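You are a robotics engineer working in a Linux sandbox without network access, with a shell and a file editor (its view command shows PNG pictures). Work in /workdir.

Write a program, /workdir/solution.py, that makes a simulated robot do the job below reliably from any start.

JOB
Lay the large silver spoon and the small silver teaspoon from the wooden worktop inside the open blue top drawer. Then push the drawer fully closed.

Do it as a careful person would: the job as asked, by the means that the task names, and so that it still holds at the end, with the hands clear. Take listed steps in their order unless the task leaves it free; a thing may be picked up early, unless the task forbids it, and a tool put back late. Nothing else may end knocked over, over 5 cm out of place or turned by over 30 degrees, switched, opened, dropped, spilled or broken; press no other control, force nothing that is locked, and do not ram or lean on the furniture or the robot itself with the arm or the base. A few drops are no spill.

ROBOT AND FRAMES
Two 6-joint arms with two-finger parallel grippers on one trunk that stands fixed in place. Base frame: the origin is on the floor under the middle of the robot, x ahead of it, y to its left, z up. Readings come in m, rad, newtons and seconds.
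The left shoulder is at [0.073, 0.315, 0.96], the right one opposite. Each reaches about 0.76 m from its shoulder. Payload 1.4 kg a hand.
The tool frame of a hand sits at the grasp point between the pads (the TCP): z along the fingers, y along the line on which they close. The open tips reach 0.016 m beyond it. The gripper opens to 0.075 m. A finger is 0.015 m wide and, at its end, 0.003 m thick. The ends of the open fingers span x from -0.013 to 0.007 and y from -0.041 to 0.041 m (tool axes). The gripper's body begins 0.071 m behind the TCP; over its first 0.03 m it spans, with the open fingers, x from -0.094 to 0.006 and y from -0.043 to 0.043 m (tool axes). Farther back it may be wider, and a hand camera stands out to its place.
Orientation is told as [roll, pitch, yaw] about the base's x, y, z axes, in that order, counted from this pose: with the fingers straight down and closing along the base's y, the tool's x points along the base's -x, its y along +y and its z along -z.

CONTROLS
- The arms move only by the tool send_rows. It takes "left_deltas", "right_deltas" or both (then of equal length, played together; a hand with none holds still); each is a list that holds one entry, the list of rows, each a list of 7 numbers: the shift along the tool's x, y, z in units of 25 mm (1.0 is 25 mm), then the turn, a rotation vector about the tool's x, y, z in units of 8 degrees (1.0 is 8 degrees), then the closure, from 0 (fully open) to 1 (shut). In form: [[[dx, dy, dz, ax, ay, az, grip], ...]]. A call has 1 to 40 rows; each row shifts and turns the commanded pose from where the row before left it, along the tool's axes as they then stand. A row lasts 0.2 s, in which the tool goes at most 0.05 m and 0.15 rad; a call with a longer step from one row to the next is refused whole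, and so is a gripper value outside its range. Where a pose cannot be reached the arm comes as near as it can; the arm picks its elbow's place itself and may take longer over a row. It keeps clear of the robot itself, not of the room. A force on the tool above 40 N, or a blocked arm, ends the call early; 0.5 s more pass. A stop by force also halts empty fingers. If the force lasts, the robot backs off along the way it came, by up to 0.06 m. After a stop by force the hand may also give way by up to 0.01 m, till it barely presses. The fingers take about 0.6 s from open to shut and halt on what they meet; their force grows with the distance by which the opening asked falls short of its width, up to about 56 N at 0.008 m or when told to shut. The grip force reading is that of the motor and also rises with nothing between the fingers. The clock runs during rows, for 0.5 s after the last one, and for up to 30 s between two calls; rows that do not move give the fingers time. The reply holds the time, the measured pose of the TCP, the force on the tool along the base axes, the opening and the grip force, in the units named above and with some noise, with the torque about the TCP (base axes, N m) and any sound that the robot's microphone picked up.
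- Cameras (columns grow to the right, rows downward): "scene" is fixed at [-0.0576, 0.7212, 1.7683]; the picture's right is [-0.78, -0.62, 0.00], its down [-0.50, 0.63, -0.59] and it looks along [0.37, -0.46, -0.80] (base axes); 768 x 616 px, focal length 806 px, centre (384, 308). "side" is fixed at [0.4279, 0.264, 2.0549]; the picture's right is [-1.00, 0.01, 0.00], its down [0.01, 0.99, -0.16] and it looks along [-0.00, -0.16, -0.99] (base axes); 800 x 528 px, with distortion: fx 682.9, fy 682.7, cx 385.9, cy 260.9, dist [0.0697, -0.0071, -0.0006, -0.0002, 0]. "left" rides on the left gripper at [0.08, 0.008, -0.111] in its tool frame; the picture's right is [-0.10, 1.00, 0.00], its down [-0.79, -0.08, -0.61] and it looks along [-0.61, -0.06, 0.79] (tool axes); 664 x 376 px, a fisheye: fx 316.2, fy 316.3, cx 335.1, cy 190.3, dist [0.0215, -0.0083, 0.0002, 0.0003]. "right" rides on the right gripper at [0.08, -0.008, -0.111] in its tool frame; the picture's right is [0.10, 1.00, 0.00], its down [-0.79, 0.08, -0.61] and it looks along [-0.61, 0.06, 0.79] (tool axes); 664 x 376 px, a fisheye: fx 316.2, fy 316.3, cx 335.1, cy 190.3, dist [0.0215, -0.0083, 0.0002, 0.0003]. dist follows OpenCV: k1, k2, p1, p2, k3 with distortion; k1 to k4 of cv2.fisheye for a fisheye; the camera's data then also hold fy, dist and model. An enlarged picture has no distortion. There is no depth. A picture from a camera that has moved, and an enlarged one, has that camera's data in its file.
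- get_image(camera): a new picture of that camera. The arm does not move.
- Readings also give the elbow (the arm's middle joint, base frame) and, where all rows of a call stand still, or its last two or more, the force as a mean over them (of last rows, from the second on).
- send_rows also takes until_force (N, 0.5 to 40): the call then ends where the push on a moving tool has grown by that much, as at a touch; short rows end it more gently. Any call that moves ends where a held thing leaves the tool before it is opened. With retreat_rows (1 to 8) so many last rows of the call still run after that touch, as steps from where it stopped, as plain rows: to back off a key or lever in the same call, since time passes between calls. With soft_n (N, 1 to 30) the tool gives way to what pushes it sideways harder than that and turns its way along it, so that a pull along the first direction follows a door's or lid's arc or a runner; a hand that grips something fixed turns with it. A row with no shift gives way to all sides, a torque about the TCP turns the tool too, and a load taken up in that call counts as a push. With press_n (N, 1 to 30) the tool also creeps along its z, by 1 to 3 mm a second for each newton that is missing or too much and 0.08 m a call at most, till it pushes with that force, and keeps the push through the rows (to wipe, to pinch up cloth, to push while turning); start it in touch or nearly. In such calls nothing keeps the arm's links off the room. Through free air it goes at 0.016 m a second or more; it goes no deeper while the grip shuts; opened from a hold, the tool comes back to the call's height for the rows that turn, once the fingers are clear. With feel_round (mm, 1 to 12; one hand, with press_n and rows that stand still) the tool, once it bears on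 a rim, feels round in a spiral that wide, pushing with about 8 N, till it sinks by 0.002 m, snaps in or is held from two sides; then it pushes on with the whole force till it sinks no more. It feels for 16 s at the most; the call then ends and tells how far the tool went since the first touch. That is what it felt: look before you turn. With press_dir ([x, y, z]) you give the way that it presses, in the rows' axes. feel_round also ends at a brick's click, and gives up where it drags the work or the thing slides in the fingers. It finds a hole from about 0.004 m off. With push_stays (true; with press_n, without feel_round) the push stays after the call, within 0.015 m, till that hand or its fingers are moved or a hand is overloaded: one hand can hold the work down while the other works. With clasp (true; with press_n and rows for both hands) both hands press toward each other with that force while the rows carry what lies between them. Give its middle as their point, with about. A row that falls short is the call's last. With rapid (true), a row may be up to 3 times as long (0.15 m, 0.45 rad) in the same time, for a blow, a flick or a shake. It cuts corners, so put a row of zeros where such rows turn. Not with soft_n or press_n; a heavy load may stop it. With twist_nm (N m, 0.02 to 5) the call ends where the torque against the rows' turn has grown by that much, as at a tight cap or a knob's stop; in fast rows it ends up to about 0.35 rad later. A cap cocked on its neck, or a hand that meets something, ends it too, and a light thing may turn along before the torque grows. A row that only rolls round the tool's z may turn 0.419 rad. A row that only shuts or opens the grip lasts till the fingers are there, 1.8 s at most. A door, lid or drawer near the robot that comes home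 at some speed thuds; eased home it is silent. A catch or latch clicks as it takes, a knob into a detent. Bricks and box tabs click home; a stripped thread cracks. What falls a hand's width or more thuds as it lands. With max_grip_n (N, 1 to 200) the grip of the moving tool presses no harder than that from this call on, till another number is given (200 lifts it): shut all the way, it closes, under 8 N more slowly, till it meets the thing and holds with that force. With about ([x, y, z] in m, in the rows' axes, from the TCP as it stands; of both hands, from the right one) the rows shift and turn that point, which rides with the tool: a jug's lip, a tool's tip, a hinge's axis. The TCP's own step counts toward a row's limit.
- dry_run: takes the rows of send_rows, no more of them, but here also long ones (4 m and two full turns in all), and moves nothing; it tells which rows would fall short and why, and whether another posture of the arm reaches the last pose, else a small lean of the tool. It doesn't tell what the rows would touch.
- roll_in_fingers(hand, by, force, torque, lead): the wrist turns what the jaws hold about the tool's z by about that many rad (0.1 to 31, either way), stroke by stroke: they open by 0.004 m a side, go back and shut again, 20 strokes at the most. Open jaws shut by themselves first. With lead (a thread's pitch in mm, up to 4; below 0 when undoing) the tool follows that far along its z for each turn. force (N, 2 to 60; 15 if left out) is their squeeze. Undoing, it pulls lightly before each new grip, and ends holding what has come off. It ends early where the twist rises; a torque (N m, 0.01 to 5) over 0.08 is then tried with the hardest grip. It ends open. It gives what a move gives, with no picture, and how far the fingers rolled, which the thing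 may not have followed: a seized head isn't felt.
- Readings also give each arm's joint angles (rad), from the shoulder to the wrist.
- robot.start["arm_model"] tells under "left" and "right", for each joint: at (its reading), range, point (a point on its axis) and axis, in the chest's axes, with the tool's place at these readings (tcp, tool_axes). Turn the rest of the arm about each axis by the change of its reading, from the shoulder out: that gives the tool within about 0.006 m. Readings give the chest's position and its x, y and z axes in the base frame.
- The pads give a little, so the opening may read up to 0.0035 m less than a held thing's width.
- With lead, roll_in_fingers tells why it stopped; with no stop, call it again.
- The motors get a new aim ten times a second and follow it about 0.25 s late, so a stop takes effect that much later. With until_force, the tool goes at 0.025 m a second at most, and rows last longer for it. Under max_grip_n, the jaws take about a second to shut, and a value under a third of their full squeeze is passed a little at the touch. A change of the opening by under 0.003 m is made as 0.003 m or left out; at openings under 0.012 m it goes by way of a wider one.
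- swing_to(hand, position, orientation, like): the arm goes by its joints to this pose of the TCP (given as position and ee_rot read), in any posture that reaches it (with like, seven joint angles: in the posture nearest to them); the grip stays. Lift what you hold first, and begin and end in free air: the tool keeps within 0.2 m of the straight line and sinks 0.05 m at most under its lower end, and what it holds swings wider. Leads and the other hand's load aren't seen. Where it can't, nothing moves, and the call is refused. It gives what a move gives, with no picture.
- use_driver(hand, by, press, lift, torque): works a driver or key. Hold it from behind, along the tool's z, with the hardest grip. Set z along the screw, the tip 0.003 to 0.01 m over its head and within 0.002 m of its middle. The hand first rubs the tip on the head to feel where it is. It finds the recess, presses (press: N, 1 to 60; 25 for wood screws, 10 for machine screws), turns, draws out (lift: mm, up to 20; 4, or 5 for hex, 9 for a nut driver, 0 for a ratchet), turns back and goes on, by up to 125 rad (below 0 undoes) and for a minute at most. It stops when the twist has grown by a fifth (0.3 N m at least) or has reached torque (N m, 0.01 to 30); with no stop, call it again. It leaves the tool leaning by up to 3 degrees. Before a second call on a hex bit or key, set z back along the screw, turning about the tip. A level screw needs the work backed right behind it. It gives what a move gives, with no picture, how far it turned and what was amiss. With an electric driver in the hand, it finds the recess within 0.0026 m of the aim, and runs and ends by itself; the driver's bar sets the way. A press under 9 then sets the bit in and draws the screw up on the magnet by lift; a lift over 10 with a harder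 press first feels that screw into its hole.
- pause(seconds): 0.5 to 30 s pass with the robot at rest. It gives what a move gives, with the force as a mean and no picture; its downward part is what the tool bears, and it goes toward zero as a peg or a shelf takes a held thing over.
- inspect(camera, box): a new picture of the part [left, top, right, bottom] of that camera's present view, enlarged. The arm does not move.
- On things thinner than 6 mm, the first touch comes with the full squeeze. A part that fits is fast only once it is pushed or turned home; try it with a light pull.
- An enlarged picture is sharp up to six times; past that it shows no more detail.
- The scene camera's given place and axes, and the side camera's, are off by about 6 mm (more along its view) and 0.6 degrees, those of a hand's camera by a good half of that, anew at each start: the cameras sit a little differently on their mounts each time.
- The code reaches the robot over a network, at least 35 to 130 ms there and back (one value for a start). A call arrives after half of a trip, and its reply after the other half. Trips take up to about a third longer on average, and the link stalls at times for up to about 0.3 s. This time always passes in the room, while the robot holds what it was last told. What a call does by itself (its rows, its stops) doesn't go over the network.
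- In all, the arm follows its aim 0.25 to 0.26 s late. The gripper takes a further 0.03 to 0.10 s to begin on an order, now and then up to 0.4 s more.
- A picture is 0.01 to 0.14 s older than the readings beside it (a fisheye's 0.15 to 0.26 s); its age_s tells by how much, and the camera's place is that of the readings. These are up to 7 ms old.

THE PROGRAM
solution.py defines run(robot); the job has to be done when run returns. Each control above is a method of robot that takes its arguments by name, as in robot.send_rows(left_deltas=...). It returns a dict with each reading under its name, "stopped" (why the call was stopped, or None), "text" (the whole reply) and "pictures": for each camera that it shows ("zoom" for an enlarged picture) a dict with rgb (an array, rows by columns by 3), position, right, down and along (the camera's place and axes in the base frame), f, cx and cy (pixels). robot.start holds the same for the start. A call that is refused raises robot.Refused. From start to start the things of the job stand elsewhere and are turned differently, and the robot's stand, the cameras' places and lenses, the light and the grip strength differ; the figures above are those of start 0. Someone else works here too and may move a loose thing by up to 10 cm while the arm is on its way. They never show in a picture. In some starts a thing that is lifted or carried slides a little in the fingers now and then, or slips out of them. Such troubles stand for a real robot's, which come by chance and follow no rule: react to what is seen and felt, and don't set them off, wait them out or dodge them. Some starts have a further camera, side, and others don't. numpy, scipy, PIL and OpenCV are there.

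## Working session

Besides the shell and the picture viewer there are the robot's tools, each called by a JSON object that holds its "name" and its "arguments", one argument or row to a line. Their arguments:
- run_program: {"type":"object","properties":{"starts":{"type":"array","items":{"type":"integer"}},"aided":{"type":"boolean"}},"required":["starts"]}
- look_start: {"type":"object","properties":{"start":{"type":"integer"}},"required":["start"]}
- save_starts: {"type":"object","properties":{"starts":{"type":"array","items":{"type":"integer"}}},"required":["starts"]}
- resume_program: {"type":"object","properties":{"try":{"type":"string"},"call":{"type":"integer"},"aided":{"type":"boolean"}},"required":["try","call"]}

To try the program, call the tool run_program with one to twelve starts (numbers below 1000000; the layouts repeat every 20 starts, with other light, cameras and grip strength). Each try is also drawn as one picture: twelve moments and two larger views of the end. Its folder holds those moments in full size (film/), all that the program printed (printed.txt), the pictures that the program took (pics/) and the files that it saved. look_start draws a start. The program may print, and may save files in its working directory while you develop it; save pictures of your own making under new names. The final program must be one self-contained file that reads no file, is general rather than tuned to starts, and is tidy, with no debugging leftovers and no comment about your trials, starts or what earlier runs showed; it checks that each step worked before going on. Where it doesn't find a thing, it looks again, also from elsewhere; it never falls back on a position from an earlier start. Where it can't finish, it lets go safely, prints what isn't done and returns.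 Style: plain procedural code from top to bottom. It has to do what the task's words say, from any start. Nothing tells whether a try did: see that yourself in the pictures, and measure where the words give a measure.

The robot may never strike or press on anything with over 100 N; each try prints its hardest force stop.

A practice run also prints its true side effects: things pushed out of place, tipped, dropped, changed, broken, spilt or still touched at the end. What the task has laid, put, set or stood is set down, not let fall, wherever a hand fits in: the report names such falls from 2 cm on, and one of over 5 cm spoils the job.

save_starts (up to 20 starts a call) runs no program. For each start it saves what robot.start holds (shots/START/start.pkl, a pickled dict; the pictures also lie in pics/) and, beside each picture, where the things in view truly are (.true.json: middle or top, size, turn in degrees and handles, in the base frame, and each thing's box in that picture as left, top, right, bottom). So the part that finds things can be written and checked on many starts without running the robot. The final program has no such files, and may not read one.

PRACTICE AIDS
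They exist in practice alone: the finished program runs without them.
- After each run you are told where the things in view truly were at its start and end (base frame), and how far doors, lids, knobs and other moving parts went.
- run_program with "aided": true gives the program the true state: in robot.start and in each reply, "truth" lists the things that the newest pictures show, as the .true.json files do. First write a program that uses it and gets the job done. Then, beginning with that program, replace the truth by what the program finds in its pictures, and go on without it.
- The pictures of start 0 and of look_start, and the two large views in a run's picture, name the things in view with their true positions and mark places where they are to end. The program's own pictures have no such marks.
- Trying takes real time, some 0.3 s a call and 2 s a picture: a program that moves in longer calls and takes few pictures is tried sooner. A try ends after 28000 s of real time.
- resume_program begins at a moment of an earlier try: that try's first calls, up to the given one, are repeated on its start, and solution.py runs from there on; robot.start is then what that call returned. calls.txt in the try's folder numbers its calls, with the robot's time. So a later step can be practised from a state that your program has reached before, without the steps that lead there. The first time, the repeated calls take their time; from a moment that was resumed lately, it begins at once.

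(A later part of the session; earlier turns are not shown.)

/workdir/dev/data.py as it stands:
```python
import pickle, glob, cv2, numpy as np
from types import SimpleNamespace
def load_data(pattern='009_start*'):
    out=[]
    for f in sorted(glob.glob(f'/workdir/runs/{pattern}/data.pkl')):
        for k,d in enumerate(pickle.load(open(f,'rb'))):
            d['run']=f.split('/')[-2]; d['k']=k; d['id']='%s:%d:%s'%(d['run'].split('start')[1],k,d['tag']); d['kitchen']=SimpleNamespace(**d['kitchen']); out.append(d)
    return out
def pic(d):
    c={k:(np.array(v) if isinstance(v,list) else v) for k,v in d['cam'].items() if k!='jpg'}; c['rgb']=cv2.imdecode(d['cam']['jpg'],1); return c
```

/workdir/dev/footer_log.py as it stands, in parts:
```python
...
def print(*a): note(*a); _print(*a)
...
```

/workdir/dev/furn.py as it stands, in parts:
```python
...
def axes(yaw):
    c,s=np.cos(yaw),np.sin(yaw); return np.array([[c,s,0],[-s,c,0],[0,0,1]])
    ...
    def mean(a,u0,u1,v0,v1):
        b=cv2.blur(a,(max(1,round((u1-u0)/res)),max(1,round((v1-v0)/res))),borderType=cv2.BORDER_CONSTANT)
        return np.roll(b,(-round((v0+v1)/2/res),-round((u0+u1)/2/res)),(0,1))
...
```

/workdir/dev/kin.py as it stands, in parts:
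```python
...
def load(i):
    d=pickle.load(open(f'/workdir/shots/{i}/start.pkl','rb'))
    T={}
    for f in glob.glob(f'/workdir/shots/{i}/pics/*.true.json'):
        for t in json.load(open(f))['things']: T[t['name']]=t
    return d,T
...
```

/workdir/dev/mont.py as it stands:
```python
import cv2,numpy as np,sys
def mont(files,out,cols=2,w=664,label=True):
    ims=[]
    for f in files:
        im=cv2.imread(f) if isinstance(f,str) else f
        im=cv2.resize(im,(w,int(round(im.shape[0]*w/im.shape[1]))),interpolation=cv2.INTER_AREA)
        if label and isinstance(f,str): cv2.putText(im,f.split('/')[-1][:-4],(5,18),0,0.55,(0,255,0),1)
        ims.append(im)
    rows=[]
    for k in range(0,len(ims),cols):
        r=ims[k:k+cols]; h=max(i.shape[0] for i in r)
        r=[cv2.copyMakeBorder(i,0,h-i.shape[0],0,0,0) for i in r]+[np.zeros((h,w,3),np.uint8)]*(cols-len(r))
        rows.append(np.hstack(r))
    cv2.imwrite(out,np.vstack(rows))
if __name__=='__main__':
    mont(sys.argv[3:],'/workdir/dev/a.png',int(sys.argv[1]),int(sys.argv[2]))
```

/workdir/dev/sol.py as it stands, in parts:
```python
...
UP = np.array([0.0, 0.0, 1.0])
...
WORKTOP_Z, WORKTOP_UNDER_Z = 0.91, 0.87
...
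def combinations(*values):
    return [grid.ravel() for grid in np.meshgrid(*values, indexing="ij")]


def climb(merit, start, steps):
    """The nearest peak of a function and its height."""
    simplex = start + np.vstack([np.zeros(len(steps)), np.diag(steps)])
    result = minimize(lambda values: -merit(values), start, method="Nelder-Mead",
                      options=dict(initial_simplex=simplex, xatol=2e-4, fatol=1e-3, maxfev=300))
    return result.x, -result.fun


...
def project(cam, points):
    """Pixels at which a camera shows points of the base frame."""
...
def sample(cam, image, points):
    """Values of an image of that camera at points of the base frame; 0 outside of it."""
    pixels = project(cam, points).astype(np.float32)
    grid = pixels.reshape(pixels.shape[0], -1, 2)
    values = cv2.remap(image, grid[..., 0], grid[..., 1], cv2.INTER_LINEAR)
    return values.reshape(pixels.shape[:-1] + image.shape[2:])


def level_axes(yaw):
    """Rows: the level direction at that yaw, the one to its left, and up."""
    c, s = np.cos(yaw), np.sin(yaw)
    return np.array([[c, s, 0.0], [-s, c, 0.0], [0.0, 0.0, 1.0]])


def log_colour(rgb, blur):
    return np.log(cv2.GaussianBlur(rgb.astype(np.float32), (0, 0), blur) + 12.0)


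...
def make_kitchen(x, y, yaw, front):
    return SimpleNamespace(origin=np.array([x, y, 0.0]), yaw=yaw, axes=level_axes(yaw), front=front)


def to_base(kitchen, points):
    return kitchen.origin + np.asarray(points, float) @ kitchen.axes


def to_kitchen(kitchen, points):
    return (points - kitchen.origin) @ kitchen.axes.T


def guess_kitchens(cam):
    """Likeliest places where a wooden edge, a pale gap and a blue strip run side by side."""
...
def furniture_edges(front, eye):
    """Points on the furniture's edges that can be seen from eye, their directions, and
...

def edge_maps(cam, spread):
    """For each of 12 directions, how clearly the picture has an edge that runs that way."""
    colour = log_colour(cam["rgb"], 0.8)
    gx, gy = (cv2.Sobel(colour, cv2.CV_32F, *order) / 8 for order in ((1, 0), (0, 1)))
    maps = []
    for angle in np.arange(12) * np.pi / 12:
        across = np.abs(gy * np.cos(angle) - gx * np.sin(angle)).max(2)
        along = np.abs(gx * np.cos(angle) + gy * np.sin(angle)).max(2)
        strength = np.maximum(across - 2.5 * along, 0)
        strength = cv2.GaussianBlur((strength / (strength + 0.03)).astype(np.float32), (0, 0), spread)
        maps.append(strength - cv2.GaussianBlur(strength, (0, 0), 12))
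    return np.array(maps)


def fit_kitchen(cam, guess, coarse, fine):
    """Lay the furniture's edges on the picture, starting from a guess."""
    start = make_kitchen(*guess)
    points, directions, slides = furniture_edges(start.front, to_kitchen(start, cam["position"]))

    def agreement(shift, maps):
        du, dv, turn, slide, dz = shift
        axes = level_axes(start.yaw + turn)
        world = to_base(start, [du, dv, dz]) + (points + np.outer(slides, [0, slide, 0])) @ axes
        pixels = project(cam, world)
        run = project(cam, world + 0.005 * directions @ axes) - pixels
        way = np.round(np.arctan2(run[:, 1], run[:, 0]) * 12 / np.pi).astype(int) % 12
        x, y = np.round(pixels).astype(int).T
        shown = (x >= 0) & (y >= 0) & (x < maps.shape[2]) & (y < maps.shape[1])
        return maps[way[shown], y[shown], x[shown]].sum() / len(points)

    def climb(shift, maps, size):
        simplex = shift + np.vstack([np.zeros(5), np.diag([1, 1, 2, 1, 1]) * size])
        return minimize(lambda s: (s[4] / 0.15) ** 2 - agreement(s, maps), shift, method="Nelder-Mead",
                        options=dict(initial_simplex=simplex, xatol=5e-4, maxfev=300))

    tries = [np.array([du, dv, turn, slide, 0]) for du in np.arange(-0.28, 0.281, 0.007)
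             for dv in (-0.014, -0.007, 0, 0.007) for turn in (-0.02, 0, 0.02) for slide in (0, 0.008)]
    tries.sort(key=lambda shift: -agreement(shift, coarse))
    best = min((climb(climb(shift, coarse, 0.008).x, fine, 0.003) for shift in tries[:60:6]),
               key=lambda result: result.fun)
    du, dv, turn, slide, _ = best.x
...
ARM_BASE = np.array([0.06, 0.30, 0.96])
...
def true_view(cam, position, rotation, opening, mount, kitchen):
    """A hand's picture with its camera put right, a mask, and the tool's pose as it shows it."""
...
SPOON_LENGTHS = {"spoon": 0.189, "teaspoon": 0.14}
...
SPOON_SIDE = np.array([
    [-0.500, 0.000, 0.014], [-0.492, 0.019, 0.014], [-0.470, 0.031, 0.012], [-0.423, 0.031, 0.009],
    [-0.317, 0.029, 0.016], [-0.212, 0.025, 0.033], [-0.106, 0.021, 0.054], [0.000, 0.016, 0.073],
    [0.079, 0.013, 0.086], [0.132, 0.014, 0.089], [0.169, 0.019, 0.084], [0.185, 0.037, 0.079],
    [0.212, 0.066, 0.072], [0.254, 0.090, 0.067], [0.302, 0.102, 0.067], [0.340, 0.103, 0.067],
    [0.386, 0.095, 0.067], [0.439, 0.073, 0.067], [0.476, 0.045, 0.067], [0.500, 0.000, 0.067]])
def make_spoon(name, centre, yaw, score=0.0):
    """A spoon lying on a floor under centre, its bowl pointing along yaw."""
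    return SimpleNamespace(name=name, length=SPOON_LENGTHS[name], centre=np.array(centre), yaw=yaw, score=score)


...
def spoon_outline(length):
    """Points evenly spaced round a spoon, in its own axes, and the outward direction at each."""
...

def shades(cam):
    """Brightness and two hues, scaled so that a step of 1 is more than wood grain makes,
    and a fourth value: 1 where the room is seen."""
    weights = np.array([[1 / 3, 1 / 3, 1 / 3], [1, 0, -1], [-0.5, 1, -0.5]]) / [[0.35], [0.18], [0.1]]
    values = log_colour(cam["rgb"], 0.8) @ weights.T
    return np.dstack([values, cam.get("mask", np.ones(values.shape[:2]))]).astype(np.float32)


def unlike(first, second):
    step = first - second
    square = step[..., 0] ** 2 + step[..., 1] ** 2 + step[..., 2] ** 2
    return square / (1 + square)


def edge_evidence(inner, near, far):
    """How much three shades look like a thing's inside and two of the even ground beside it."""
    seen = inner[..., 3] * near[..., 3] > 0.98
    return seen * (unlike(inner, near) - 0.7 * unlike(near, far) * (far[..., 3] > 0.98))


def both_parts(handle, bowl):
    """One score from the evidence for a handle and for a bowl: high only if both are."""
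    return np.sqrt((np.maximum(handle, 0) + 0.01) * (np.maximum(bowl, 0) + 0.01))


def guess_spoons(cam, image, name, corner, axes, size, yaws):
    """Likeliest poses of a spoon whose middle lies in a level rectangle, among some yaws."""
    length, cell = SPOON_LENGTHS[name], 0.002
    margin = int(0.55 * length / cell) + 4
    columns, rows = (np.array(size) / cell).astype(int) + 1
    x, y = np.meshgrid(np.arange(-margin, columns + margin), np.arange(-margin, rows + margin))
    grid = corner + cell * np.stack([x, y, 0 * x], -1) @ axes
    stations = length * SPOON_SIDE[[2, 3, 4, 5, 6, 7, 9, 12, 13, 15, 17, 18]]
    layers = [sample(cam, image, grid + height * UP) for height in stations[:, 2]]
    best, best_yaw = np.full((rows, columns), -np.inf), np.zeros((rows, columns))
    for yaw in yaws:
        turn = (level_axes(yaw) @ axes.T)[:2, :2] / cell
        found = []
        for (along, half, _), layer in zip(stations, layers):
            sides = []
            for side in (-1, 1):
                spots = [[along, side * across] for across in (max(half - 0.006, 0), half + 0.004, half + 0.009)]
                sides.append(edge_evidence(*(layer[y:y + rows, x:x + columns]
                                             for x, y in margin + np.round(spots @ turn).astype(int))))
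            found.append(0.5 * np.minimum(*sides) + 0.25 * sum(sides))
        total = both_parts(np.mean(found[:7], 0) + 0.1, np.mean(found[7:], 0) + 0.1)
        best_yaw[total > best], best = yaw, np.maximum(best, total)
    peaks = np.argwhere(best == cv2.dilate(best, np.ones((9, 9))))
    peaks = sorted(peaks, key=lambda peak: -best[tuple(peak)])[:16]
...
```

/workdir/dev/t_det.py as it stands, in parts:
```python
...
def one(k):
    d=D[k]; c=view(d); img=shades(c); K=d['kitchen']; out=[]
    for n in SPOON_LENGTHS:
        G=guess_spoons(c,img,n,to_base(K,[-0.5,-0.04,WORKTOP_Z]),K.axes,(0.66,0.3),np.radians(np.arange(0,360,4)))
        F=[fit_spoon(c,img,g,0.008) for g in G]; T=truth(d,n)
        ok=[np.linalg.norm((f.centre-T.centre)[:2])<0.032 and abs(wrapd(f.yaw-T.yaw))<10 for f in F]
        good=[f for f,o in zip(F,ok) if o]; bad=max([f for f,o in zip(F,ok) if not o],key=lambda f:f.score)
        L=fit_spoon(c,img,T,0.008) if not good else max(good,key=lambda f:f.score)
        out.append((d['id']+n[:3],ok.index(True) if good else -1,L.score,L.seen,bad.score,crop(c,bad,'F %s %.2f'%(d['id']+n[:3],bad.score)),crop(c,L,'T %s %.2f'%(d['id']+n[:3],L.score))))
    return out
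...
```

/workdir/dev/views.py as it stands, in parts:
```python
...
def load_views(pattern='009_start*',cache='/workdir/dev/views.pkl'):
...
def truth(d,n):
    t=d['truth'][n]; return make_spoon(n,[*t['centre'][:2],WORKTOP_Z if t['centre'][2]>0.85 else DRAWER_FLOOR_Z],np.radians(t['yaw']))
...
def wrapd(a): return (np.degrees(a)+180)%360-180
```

View /workdir/dev/a.png

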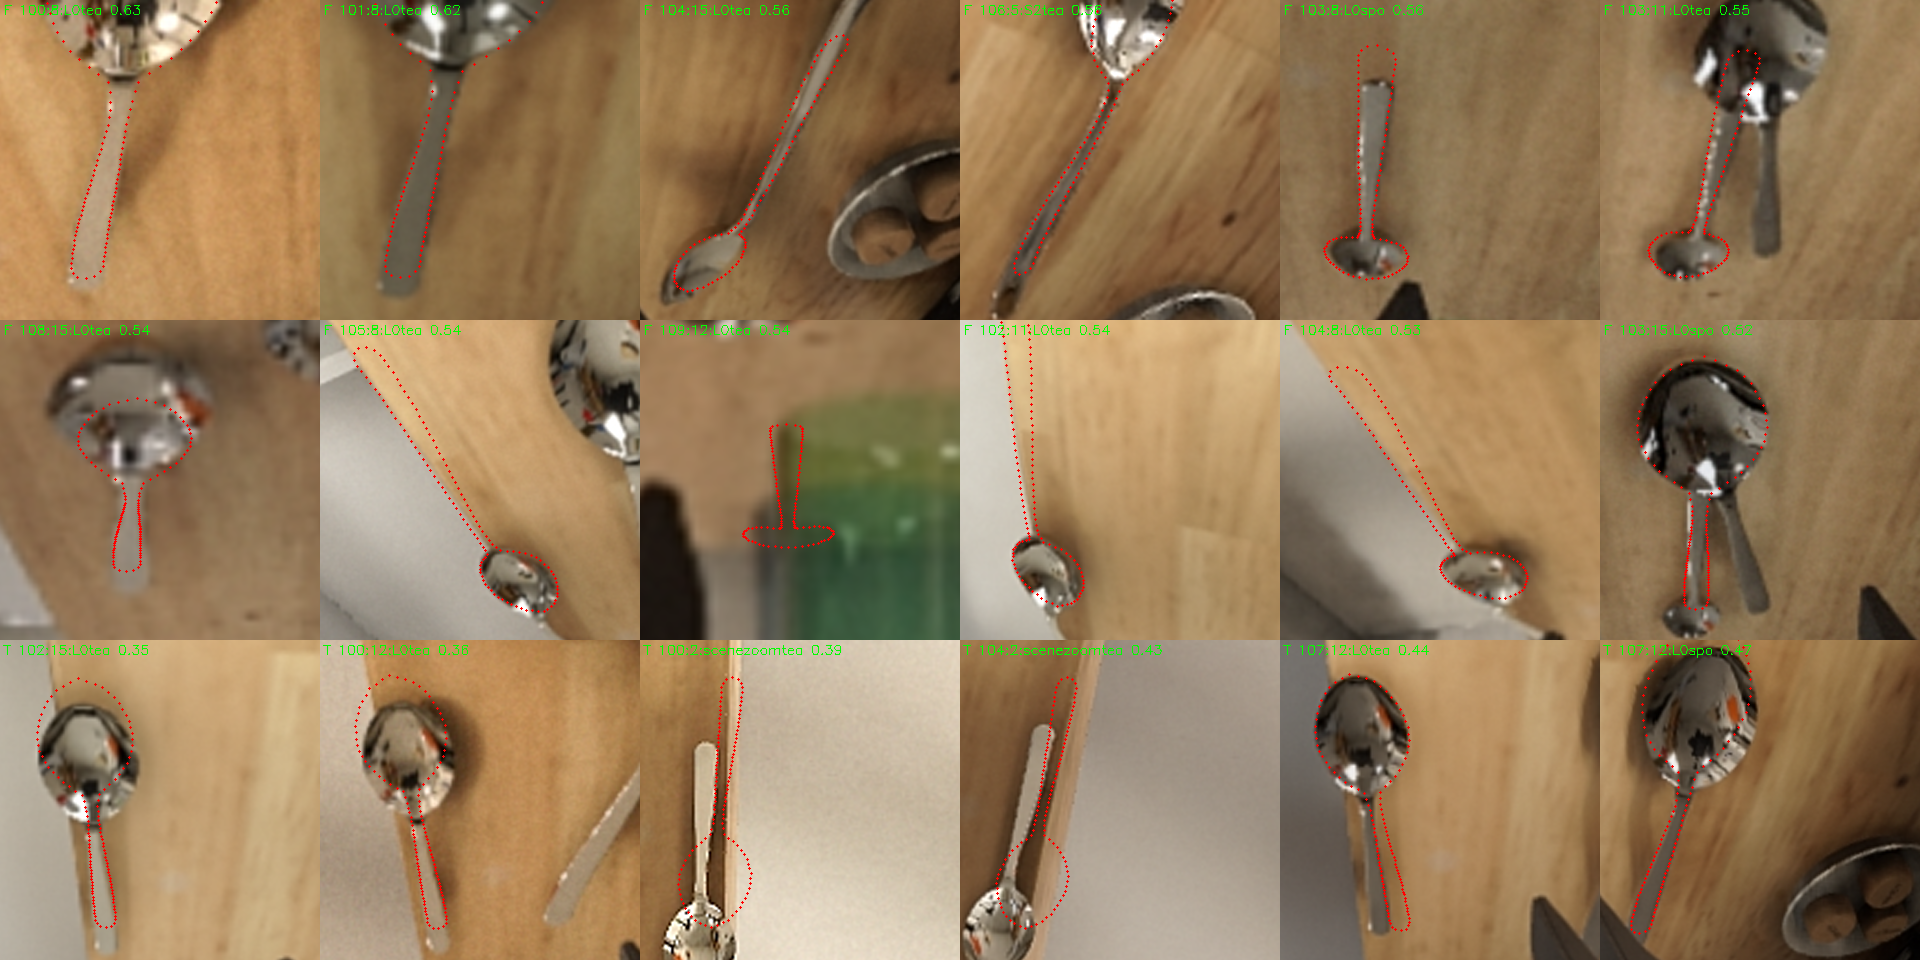

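```bash
cd /workdir/dev; python3 - <<'E'
s=open('parts/40_spoon.py').read()
a=s.index('def shades'); 
s=s[:a]+'''def unlike(first, second):
    step = first - second
    square = step[..., 0] ** 2 + step[..., 1] ** 2 + step[..., 2] ** 2
    return square / (1 + square)


def shades(cam, floor_points):
    """Five values a pixel: brightness and two hues, scaled so that a step of 1 stands out,
    1 where the room is seen, and how unlike the pixel is to the floor around it."""
    weights = np.array([[1 / 3, 1 / 3, 1 / 3], [1, 0, -1], [-0.5, 1, -0.5]]) / [[0.35], [0.18], [0.1]]
    values = (log_colour(cam["rgb"], 0.8) @ weights.T).astype(np.float32)
    seen = cam.get("mask", np.ones(values.shape[:2])).astype(np.float32)
    floor = sample(cam, np.dstack([values, seen]), floor_points)
    hue = np.median(floor[floor[..., 3] > 0.98][:, 1:3], 0) if floor[..., 3].max() > 0.98 else 0
    share = (seen * np.exp(-((values[..., 1:] - hue) ** 2).sum(-1) / 2) + 1e-6)[..., None]
    sums = cv2.GaussianBlur(np.dstack([share * values, share]), (0, 0), 20)
    scale = np.float32([0.6, 1, 1])
    return np.dstack([values, seen, unlike(scale * values, scale * sums[..., :3] / sums[..., 3:])])


def edge_evidence(inner, near, far):
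    """How much three shades look like a thing's inside and two of the even ground beside it."""
    step = np.minimum(unlike(inner, near), inner[..., 4])
    clutter = np.minimum(unlike(near, far), near[..., 4])
    return (inner[..., 3] * near[..., 3] > 0.98) * (step - 0.7 * clutter)


def both_parts(handle, bowl):
    """One score from the evidence for a handle and for a bowl: high only if both are."""
    return np.sqrt((np.maximum(handle, 0) + 0.01) * (np.maximum(bowl, 0) + 0.01))


def guess_spoons(cam, image, name, corner, axes, size, yaws):
    """Likeliest poses of a spoon whose middle lies in a level rectangle, among some yaws."""
    length, cell = SPOON_LENGTHS[name], 0.002
    margin = int(0.55 * length / cell) + 4
    columns, rows = (np.array(size) / cell).astype(int) + 1
    x, y = np.meshgrid(np.arange(-margin, columns + margin), np.arange(-margin, rows + margin))
    grid = corner + cell * np.stack([x, y, 0 * x], -1) @ axes
    stations = length * SPOON_SIDE[[2, 3, 4, 5, 6, 7, 9, 12, 13, 15, 17, 18]]
    layers = [np.moveaxis(np.moveaxis(sample(cam, image, grid + height * UP), -1, 0).copy(), 0, -1) for height in stations[:, 2]]
    best, best_yaw = np.full((rows, columns), -np.inf), np.zeros((rows, columns))
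    for yaw in yaws:
        turn = (level_axes(yaw) @ axes.T)[:2, :2] / cell
        found = []
        for (along, half, _), layer in zip(stations, layers):
            sides = []
            for side in (-1, 1):
                spots = [[along, side * across] for across in (max(half - 0.006, 0), half + 0.004, half + 0.009)]
                sides.append(edge_evidence(*(layer[y:y + rows, x:x + columns]
                                             for x, y in margin + np.round(spots @ turn).astype(int))))
            found.append(0.5 * np.minimum(*sides) + 0.25 * sum(sides))
        total = both_parts(np.mean(found[:7], 0) + 0.1, np.mean(found[7:], 0) + 0.1)
        best_yaw[total > best], best = yaw, np.maximum(best, total)
    peaks = np.argwhere(best == cv2.dilate(best, np.ones((9, 9))))
    peaks = sorted(peaks, key=lambda peak: -best[tuple(peak)])[:8]
    return [make_spoon(name, grid[margin + row, margin + column], best_yaw[row, column]) for row, column in peaks]


def fit_spoon(cam, image, guess, leeway):
    """Lay a spoon's outline on the picture; its floor may be off the guess's by about leeway."""
    points, outward = spoon_outline(guess.length)
    bowl = points[:, 0] > 0.17 * guess.length
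    inward = np.abs(points[:, 1]) / np.maximum(np.abs(outward[:, 1]), 0.3) + 0.002 * np.abs(outward[:, 0])
    probes = np.array([points, points + 0.001 * outward, points + 0.001 * np.cross(UP, outward)])
    pixels = project(cam, guess.centre + probes @ level_axes(guess.yaw))
    across, run = pixels[1:] - pixels[0]
    area = np.abs(across[:, 0] * run[:, 1] - across[:, 1] * run[:, 0])
    pixel_size = np.clip(0.001 * np.linalg.norm(run, axis=1) / area, 0.0005, 0.003)
    sight = guess.centre - cam["position"]
    sight /= sight[2]

    def placed(change):
        return guess.centre + [*change[:2], 0] @ level_axes(guess.yaw) + change[3] * sight, guess.yaw + change[2]

    def shades_at(change, gap):
        centre, yaw = placed(change)
        steps = np.array([-np.minimum(gap, inward), gap, gap + 0.002 + 2 * pixel_size])
        return sample(cam, image, centre + (points + steps[..., None] * outward) @ level_axes(yaw))

    def merit(change, gap):
        return edge_evidence(*shades_at(change, gap)).mean() - 0.01 * (change[3] / leeway) ** 2

    wide, tight = 0.002 + 1.5 * pixel_size, 1.5 * pixel_size
    starts = np.transpose(combinations([-0.012, -0.006, 0, 0.006, 0.012], [0], [0], leeway * np.array([-1, 0, 1, 2])))
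    change = max(starts, key=lambda change: merit(change, wide))
    for gap in (wide, tight):
        change = climb(lambda change: merit(change, gap), change, [0.004, 0.002, 0.02, min(leeway, 0.005)])[0]
    final = shades_at(change, 2.5 * pixel_size)
    found, seen = edge_evidence(*final), final[0, :, 3] * final[1, :, 3] > 0.98
    spoon = make_spoon(guess.name, *placed(change))
    spoon.parts = [found[part].sum() / (seen[part].sum() + 4) for part in (~bowl, bowl)]
    spoon.score, spoon.seen = float(both_parts(*spoon.parts)), seen.mean()
    return spoon
'''
open('parts/40_spoon.py','w').write(s)
s=open('parts/10_cam.py').read()
s=s.replace('''    grid = pixels.reshape(pixels.shape[0], -1, 2)
    values = cv2.remap(image, grid[..., 0], grid[..., 1], cv2.INTER_LINEAR)
''','''    values = cv2.remap(image, pixels.reshape(len(pixels), -1, 2), None, cv2.INTER_LINEAR)
''')
open('parts/10_cam.py','w').write(s)
s=open('t_det.py').read()
s=s.replace("img=shades(c); K=d['kitchen'];","K=d['kitchen']; img=shades(c,to_base(K,np.transpose(combinations(np.arange(-.45,.1,.01),np.arange(.01,.18,.01),[WORKTOP_Z]))));")
s=s.replace("bad=max([f for f,o in zip(F,ok) if not o],key=lambda f:f.score)","O=truth(d,'spoon' if n=='teaspoon' else 'teaspoon'); bad=max([f for f,o in zip(F,ok) if not o and not (np.linalg.norm(f.centre-O.centre)<0.07 and abs(wrapd(f.yaw-O.yaw))<12)]+[G[0]],key=lambda f:f.score)")
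open('t_det.py','w').write(s)
E
cat parts/*.py > sol.py; time python3 t_det.py S3,scenezoom,S2,L0
```

```text
ranks [ 6 91  6  3  2  2] missed [('102:5:S2spo', np.float64(0.62)), ('102:15:L0spo', np.float64(0.38)), ('104:8:L0tea', np.float64(0.66)), ('105:5:S2spo', np.float64(0.57)), ('105:12:L0spo', np.float64(0.62)), ('108:11:L0tea', np.float64(0.0))]
true [0.37 0.49 0.57 0.63] false [0.31 0.37 0.46 0.63]
real	1m59.555s
user	2m11.005s
sys	0m0.966s
```

View /workdir/dev/a.png

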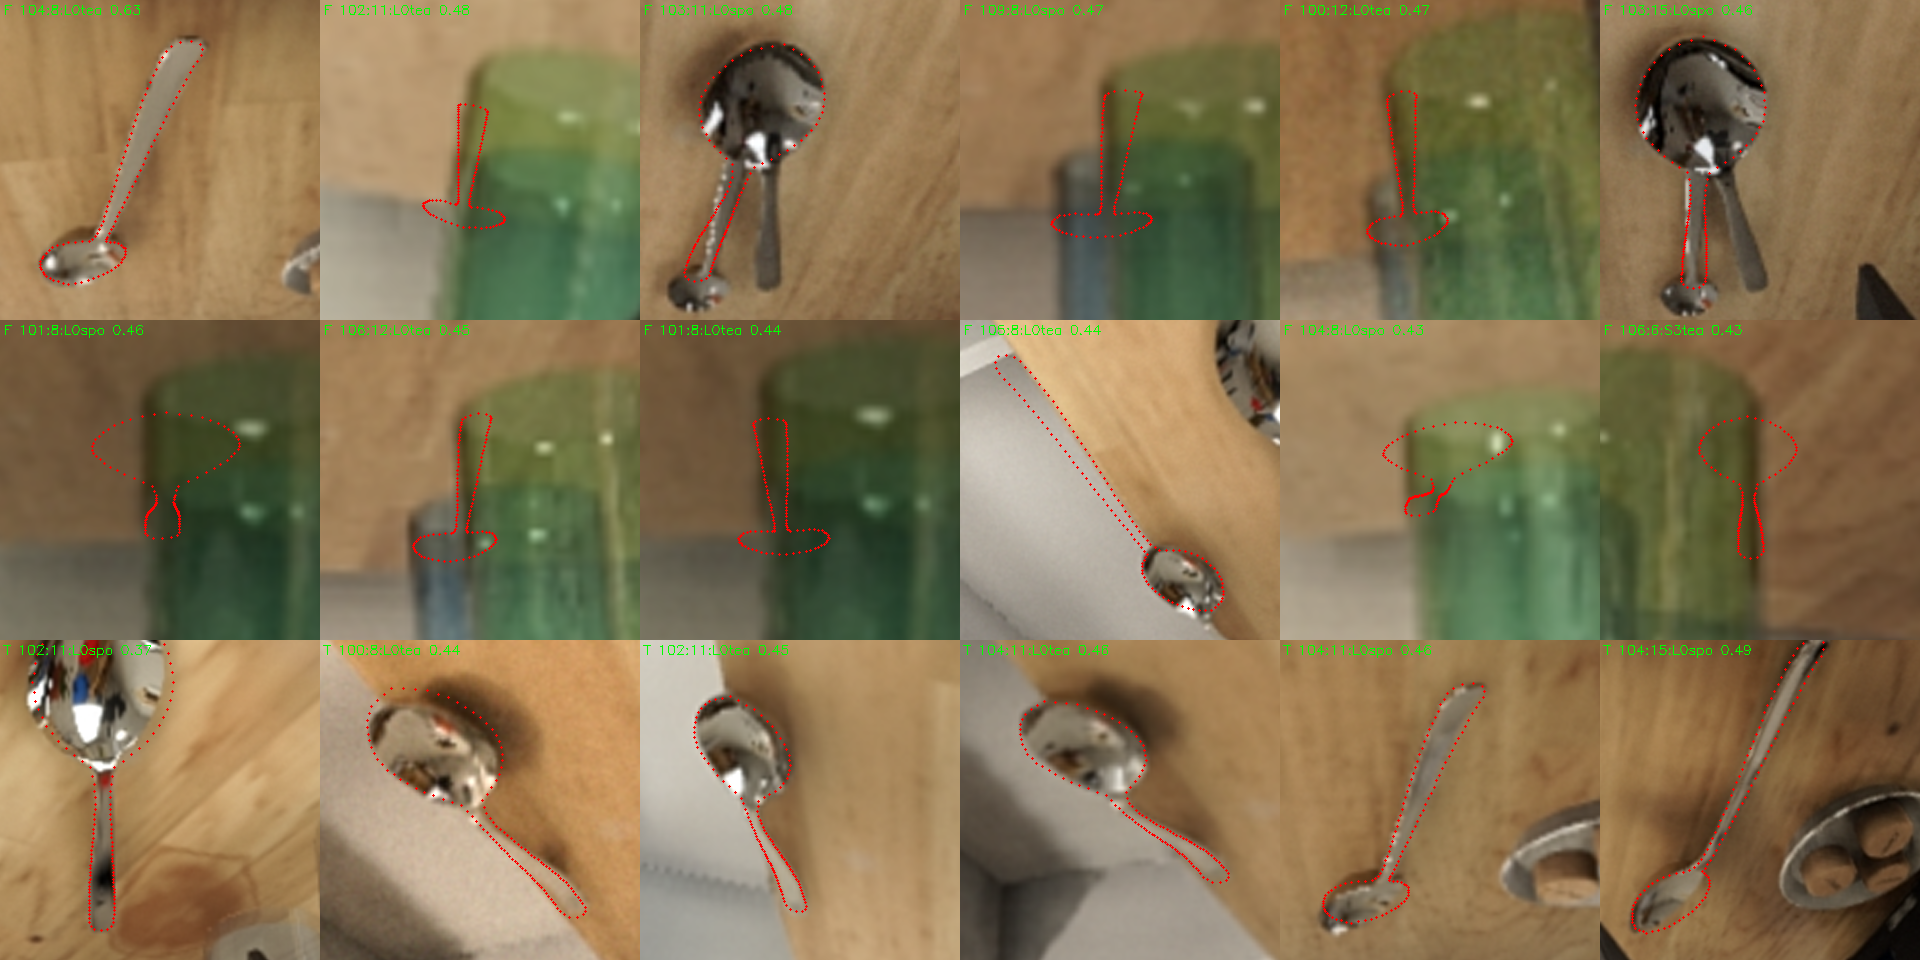

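```bash
cd /workdir/dev; cat > t_lag.py <<'E'
from views import *
import json,glob
np.set_printoptions(precision=1,suppress=True,linewidth=220)
D=load_views(); rows={}
for d in D:
    if d['view'] is None: continue
    p,R=d['pose']; q,C=d['cmd']; r=p-ARM_BASE; A=level_axes(np.arctan2(r[1],r[0]))
    rows.setdefault(d['tag'],[]).append([*(A@(p-q)*1000),*np.degrees(A@Rotation.from_matrix(R@C.T).as_rotvec()),*np.degrees(A@Rotation.from_matrix(d['view']['tool'][1]@C.T).as_rotvec())])
for t,v in rows.items(): v=np.array(v); print(t,'mean',v.mean(0),'sd',v.std(0))
np.set_printoptions(precision=3)
T={}
for i in range(20):
    tr={}
    for f in glob.glob(f'/workdir/shots/{i}/pics/*.true.json'):
        j=json.load(open(f)); j=j if isinstance(j,list) else j.get('things',list(j.values())[0])
        for t in j: tr[t['name']]=t
    t=tr['top shake counter drawer']; v=-np.array(t['axis']); v/=np.linalg.norm(v); O=np.array(t['handles'][0])+(t['now']-0.006)*v
    K=make_kitchen(O[0],O[1],np.arctan2(-v[0],v[1]),0)
    T.setdefault('ARM',[]).append([*to_kitchen(K,ARM_BASE),0,0,0])
    for n,t in tr.items():
        if 'centre' in t and 'size' in t: T.setdefault(n,[]).append([*to_kitchen(K,np.array(t['centre'])),*t['size']])
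for n,v in T.items():
    v=np.array(v)
    if v[:,2].mean()>0.85 and v[:,0].mean()>-0.9 and v[:,1].mean()<0.45: print(n[:22],len(v),v.min(0)[:3],v.max(0)[:3],v.mean(0)[3:])
E
python3 t_lag.py
```

```text
S1 mean [ 0.4  0.3  0.2 -0.1  0.3  0.1  0.5  1.3 -0.5] sd [1.  0.9 0.7 0.2 0.2 0.2 1.1 2.  1.9]
S2 mean [-0.7 -0.9  1.2  0.1 -0.4 -0.2  0.5  0.6 -1. ] sd [0.9 0.8 0.9 0.1 0.2 0.1 1.1 2.  2. ]
S3 mean [-1.5 -0.1  2.3  0.1 -0.5 -0.1  0.2  0.7 -0.9] sd [1.6 1.4 1.7 0.1 0.3 0.2 1.  1.9 2. ]
S4 mean [-1.   0.9  2.7 -0.  -0.3  0.2  0.5  0.9 -0.3] sd [4.9 1.3 2.1 0.1 1.3 0.1 1.3 2.4 1.7]
L0 mean [ 1.5  0.2 -3.7  0.1  0.4  0.2  0.   1.3 -0.4] sd [1.4 1.  2.6 0.3 0.4 0.2 1.2 2.6 1.9]
L1 mean [-2.7  0.8  3.  -0.2 -0.1 -0.1 -0.2  0.8 -0.7] sd [1.6 0.6 1.6 0.1 0.3 0.1 1.2 2.3 1.8]
L2 mean [-0.7  1.2  4.2 -0.2 -0.5 -0.2 -0.2  0.6 -0.7] sd [1.6 0.9 1.9 0.1 0.4 0.2 1.3 2.1 1.8]
T mean [-0.7  0.7 14.  -0.1 -0.8 -0.1  0.1  0.2 -0.5] sd [1.1 0.7 3.1 0.1 0.4 0.2 1.2 2.2 1.7]
ARM 20 [-0.703 -0.32   0.96 ] [-0.423 -0.174  0.96 ] [0. 0. 0.]
spoon 20 [-0.24   0.028  0.919] [-0.023  0.137  0.919] [0.189 0.039 0.018]
teaspoon 20 [-0.282  0.013  0.917] [-0.049  0.158  0.917] [0.14  0.029 0.014]
shaker cup 20 [-0.334  0.305  0.985] [-0.233  0.327  0.985] [0.076 0.074 0.15 ]
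shaker lid 12 [-0.334  0.305  1.077] [-0.233  0.327  1.077] [0.08  0.08  0.032]
whey tablet 8 [-0.083  0.221  0.922] [-0.082  0.262  0.922] [0.03  0.03  0.016]
whey tablet dish 8 [-0.094  0.24   0.917] [-0.093  0.242  0.917] [0.104 0.101 0.014]
```

```bash
cd /workdir/dev; cat > t_open.py <<'E'
import pickle,glob,numpy as np
for f in sorted(glob.glob('/workdir/runs/*/log.pkl')):
    L=pickle.load(open(f,'rb')); out=[]
    for e in L:
        r=e['r']
        if 'left_opening' in r and r['left_opening']<0.006 and r['left_position'][2]>0.945:
            up=[(t['name'][:3],t['tilt']) for t in r.get('truth',[]) if 'spoon' in t['name'] and t['centre'][2]>0.93]
            out.append((r['left_opening'],round(r['left_grasp_force']),up[0] if up else None))
    h=[o for o in out if o[2]]; n=[o[0] for o in out if not o[2]]
    if out: print(f.split('/')[-2],'held',sorted(set(h))[:8],'empty',(min(n),max(n),len(n)) if n else None)
E
python3 t_open.py; grep -h "heard\|stopped" /workdir/runs/*/printed.txt | cut -c1-260 | awk '{$1="";print}' | tail -12
```

```text
006_start0 held [(0.0015, 56, ('spo', 88)), (0.0015, 56, ('spo', 89)), (0.0015, 56, ('tea', 89))] empty (0.0, 0.0, 3)
007_start1 held [] empty (0.0007, 0.0007, 1)
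010_start109 held [] empty (0.0, 0.0, 6)
011_start112 held [] empty (0.0, 0.0, 8)
011_start117 held [] empty (0.0, 0.0, 4)
012_start117 held [] empty (0.0, 0.0, 30)
 ['stopped', 'text', 't', 'left_position', 'left_ee_rot', 'left_contact_force', 'left_moment', 'left_opening', 'left_grasp_force', 'left_joint angles', 'left_elbow', 'right_position', 'right_ee_rot', 'right_contact_force', 'right_moment', 'right_opening', 'r
 ['stopped', 'text', 'taken', 'truth', 'pictures']
 None, 'text': 'left hand would fall short: row 1 (row 1: joint 4 at its end (1 is at the shoulder); short by 0.48 m and 0.0 rad; no clear posture reaches the last pose from here)', 'left hand would fall short': 'row 1 (row 1: joint 4 at its end (1
 t 47.8 p [0.6335 0.2295 0.9473] err mm [-0.5 0.5 61.3] deg [-0.2 -0.3 0.3] F [-9.3, 0.6, -3.5] o 0.0342 0.0 stopped in row 4 (left hand): the force on the tool changed by as much as was asked; the commanded pose now lies on the row's line, as far along
 in row 4 (left hand): the force on the tool changed by as much as was asked; the commanded pose now lies on the row's line, as far along as the tool got
 shift<aided t72 p[0.559, 0.2652, 0.9754] F[-0.1, 0.6, -0.6] o0.0000 g40 stopped in row 6 (left hand): the held thing left the tool; the commanded pose is now the measured one
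 aided t92 p[0.5271, 0.1449, 0.9619] F[0.1, -0.1, 0.2] o0.0000 g42 stopped in row 7 (left hand): the held thing left the tool; the commanded pose is now the measured one
 shift<aided t124 p[0.5314, 0.3304, 0.7897] F[-2.6, -1.1, 3.7] o0.0000 g43 heard: click
 shift<aided t62 p[0.6177, 0.3376, 0.957] F[1.9, 0.8, -0.6] o0.0007 g0 stopped in row 6 (left hand): the held thing left the tool; the commanded pose is now the measured one
 shift<aided t253 p[0.6111, 0.2498, 0.9371] F[6.5, 0.1, 2.8] o0.0000 g10 stopped in row 3 (left hand): the held thing left the tool; the commanded pose is now the measured one
```

```bash
cd /workdir/dev; python3 - <<'E'
s=open('parts/20_drawer.py').read()
a=s.index('def edge_maps'); 
s=s[:a]+'''def edge_maps(cam, spread):
    """For each of 12 directions, how clearly the picture has an edge that runs that way."""
    colour = log_colour(cam["rgb"], 0.8)
    gx, gy = (cv2.Sobel(colour, cv2.CV_32F, *order) / 8 for order in ((1, 0), (0, 1)))
    maps = []
    for angle in np.arange(12) * np.pi / 12:
        across = np.abs(gy * np.cos(angle) - gx * np.sin(angle)).max(2)
        along = np.abs(gx * np.cos(angle) + gy * np.sin(angle)).max(2)
        strength = np.maximum(across - 2.5 * along, 0) * cam.get("mask", 1)
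        strength = cv2.GaussianBlur((strength / (strength + 0.03)).astype(np.float32), (0, 0), spread)
        maps.append(strength - cv2.GaussianBlur(strength, (0, 0), 12))
    return np.array(maps)


def fit_kitchen(cam, start, u_range, v_range):
    """Lay the furniture's edges on the picture, near a first guess: how well they fit, and where."""
    coarse, fine = edge_maps(cam, 2.5), edge_maps(cam, 1.0)
    points, directions, slides = furniture_edges(start.front, to_kitchen(start, cam["position"]))

    def agreement(change, maps):
        du, dv, turn, slide, dz = change
        axes = level_axes(start.yaw + turn)
        world = to_base(start, [du, dv, dz]) + (points + np.outer(slides, [0, slide, 0])) @ axes
        pixels = project(cam, world)
        run = project(cam, world + 0.005 * directions @ axes) - pixels
        way = np.round(np.arctan2(run[:, 1], run[:, 0]) * 12 / np.pi).astype(int) % 12
        x, y = np.round(pixels).astype(int).T
        shown = (x >= 0) & (y >= 0) & (x < maps.shape[2]) & (y < maps.shape[1])
        return maps[way[shown], y[shown], x[shown]].sum() / len(points) - (dz / 0.15) ** 2

    def refine(change):
        for maps, step in ((coarse, 0.008), (fine, 0.003)):
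            change, score = climb(lambda change: agreement(change, maps), change, step * np.array([1, 1, 2, 1, 1]))
        return score, change

    tries = np.transpose(combinations(np.arange(-u_range, u_range, 0.007), np.arange(-v_range, v_range, 0.007),
                                      [-0.02, 0, 0.02], [0, 0.008], [0]))
    tries = sorted(tries, key=lambda change: -agreement(change, coarse))
    score, (du, dv, turn, slide, _) = max(map(refine, tries[:60:6]), key=lambda fit: fit[0])
    return score, make_kitchen(*to_base(start, [du, dv, 0])[:2], start.yaw + turn, start.front + slide)


def find_kitchen(cams):
    """The kitchen's place as the clearest of some pictures shows it."""
    fits = [fit_kitchen(cam, make_kitchen(*guess[1:]), 0.28, 0.014) for cam in cams for guess in guess_kitchens(cam)]
    return max(fits, key=lambda fit: fit[0])[1]
'''
open('parts/20_drawer.py','w').write(s)
E
cat parts/*.py > sol.py; cat > t_kit.py <<'E'
from views import *
import time
from multiprocessing import Pool
cv2.setNumThreads(1)
D=load_views()
def err(K,T): return '%4.0f %4.0f %4.1f f%4.0f'%(*(to_kitchen(T,K.origin)[:2]*1000),wrapd(K.yaw-T.yaw),(to_kitchen(T,to_base(K,[0,K.front,0]))[1]-T.front)*1000)
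def one(run):
    R={d['tag']:d for d in D if d['run']==run}; T=R['S1']['kitchen']; t=time.time()
    K=find_kitchen([pic(R['scene'])]); line=run[-3:]+' scene '+err(K,T)+' %.0fs'%(time.time()-t)
    for tag in('S1','S2'):
        d=R[tag]; v=true_view(pic(d),*d['pose'],d['opening'],d['view']['mount'],K); t=time.time()
        s,K2=fit_kitchen(v,K,0.14,0.035); line+=' | %s %.3f '%(tag,s)+err(K2,T)+' %.0fs'%(time.time()-t)
        s,K2=fit_kitchen(v,make_kitchen(*to_base(K,[0.05,0.1,0])[:2],K.yaw,K.front),0.14,0.035); line+=' wrong %.3f'%s
    return line
if __name__=='__main__': print('\n'.join(Pool(2).map(one,sorted({d['run'] for d in D}))))
E
time python3 t_kit.py
```

```text
100 scene   -4   -5  0.2 f  -8 7s | S1 0.101   -6    6  0.1 f   2 2s wrong 0.055 | S2 0.092  -10    7  0.3 f   5 1s wrong 0.030
101 scene   -3   27  0.7 f  18 5s | S1 0.149   -1   13  0.8 f   4 2s wrong 0.069 | S2 0.093   -4   11  1.1 f   4 2s wrong 0.020
102 scene   11   12  0.2 f   8 7s | S1 0.174    5   13  0.4 f   1 2s wrong 0.071 | S2 0.083    3   10  0.5 f   5 1s wrong 0.037
103 scene    9  -12  0.1 f -17 7s | S1 0.187    7    8  0.3 f  -6 4s wrong 0.076 | S2 0.097   14    7  0.2 f  -6 3s wrong 0.055
104 scene   10   14  0.2 f   9 8s | S1 0.126  -19    9  0.4 f   7 2s wrong 0.056 | S2 0.092   -8   10  0.5 f   4 2s wrong 0.030
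105 scene   13   34  0.3 f  28 8s | S1 0.159    3    5  0.4 f  -4 2s wrong 0.058 | S2 0.076   -3    5  0.3 f  -1 2s wrong 0.042
106 scene   12    9  0.4 f  -0 6s | S1 0.108   -6   13  0.5 f   8 3s wrong 0.044 | S2 0.104   -7    9  0.4 f   8 2s wrong 0.052
107 scene    6    4  0.1 f   1 8s | S1 0.143    1    4  0.1 f  -4 3s wrong 0.089 | S2 0.103   -3    9  0.6 f   1 2s wrong 0.019
108 scene    3   26  0.8 f  22 5s | S1 0.128   13   13  1.0 f   3 3s wrong 0.051 | S2 0.105   -3    8  0.8 f   3 1s wrong 0.038
109 scene   -3   19  0.8 f  19 5s | S1 0.210   -0   16  0.7 f   7 1s wrong 0.049 | S2 0.101   -2   11  0.9 f   4 1s wrong 0.035
real	1m22.266s
user	1m36.111s
sys	0m1.276s
```

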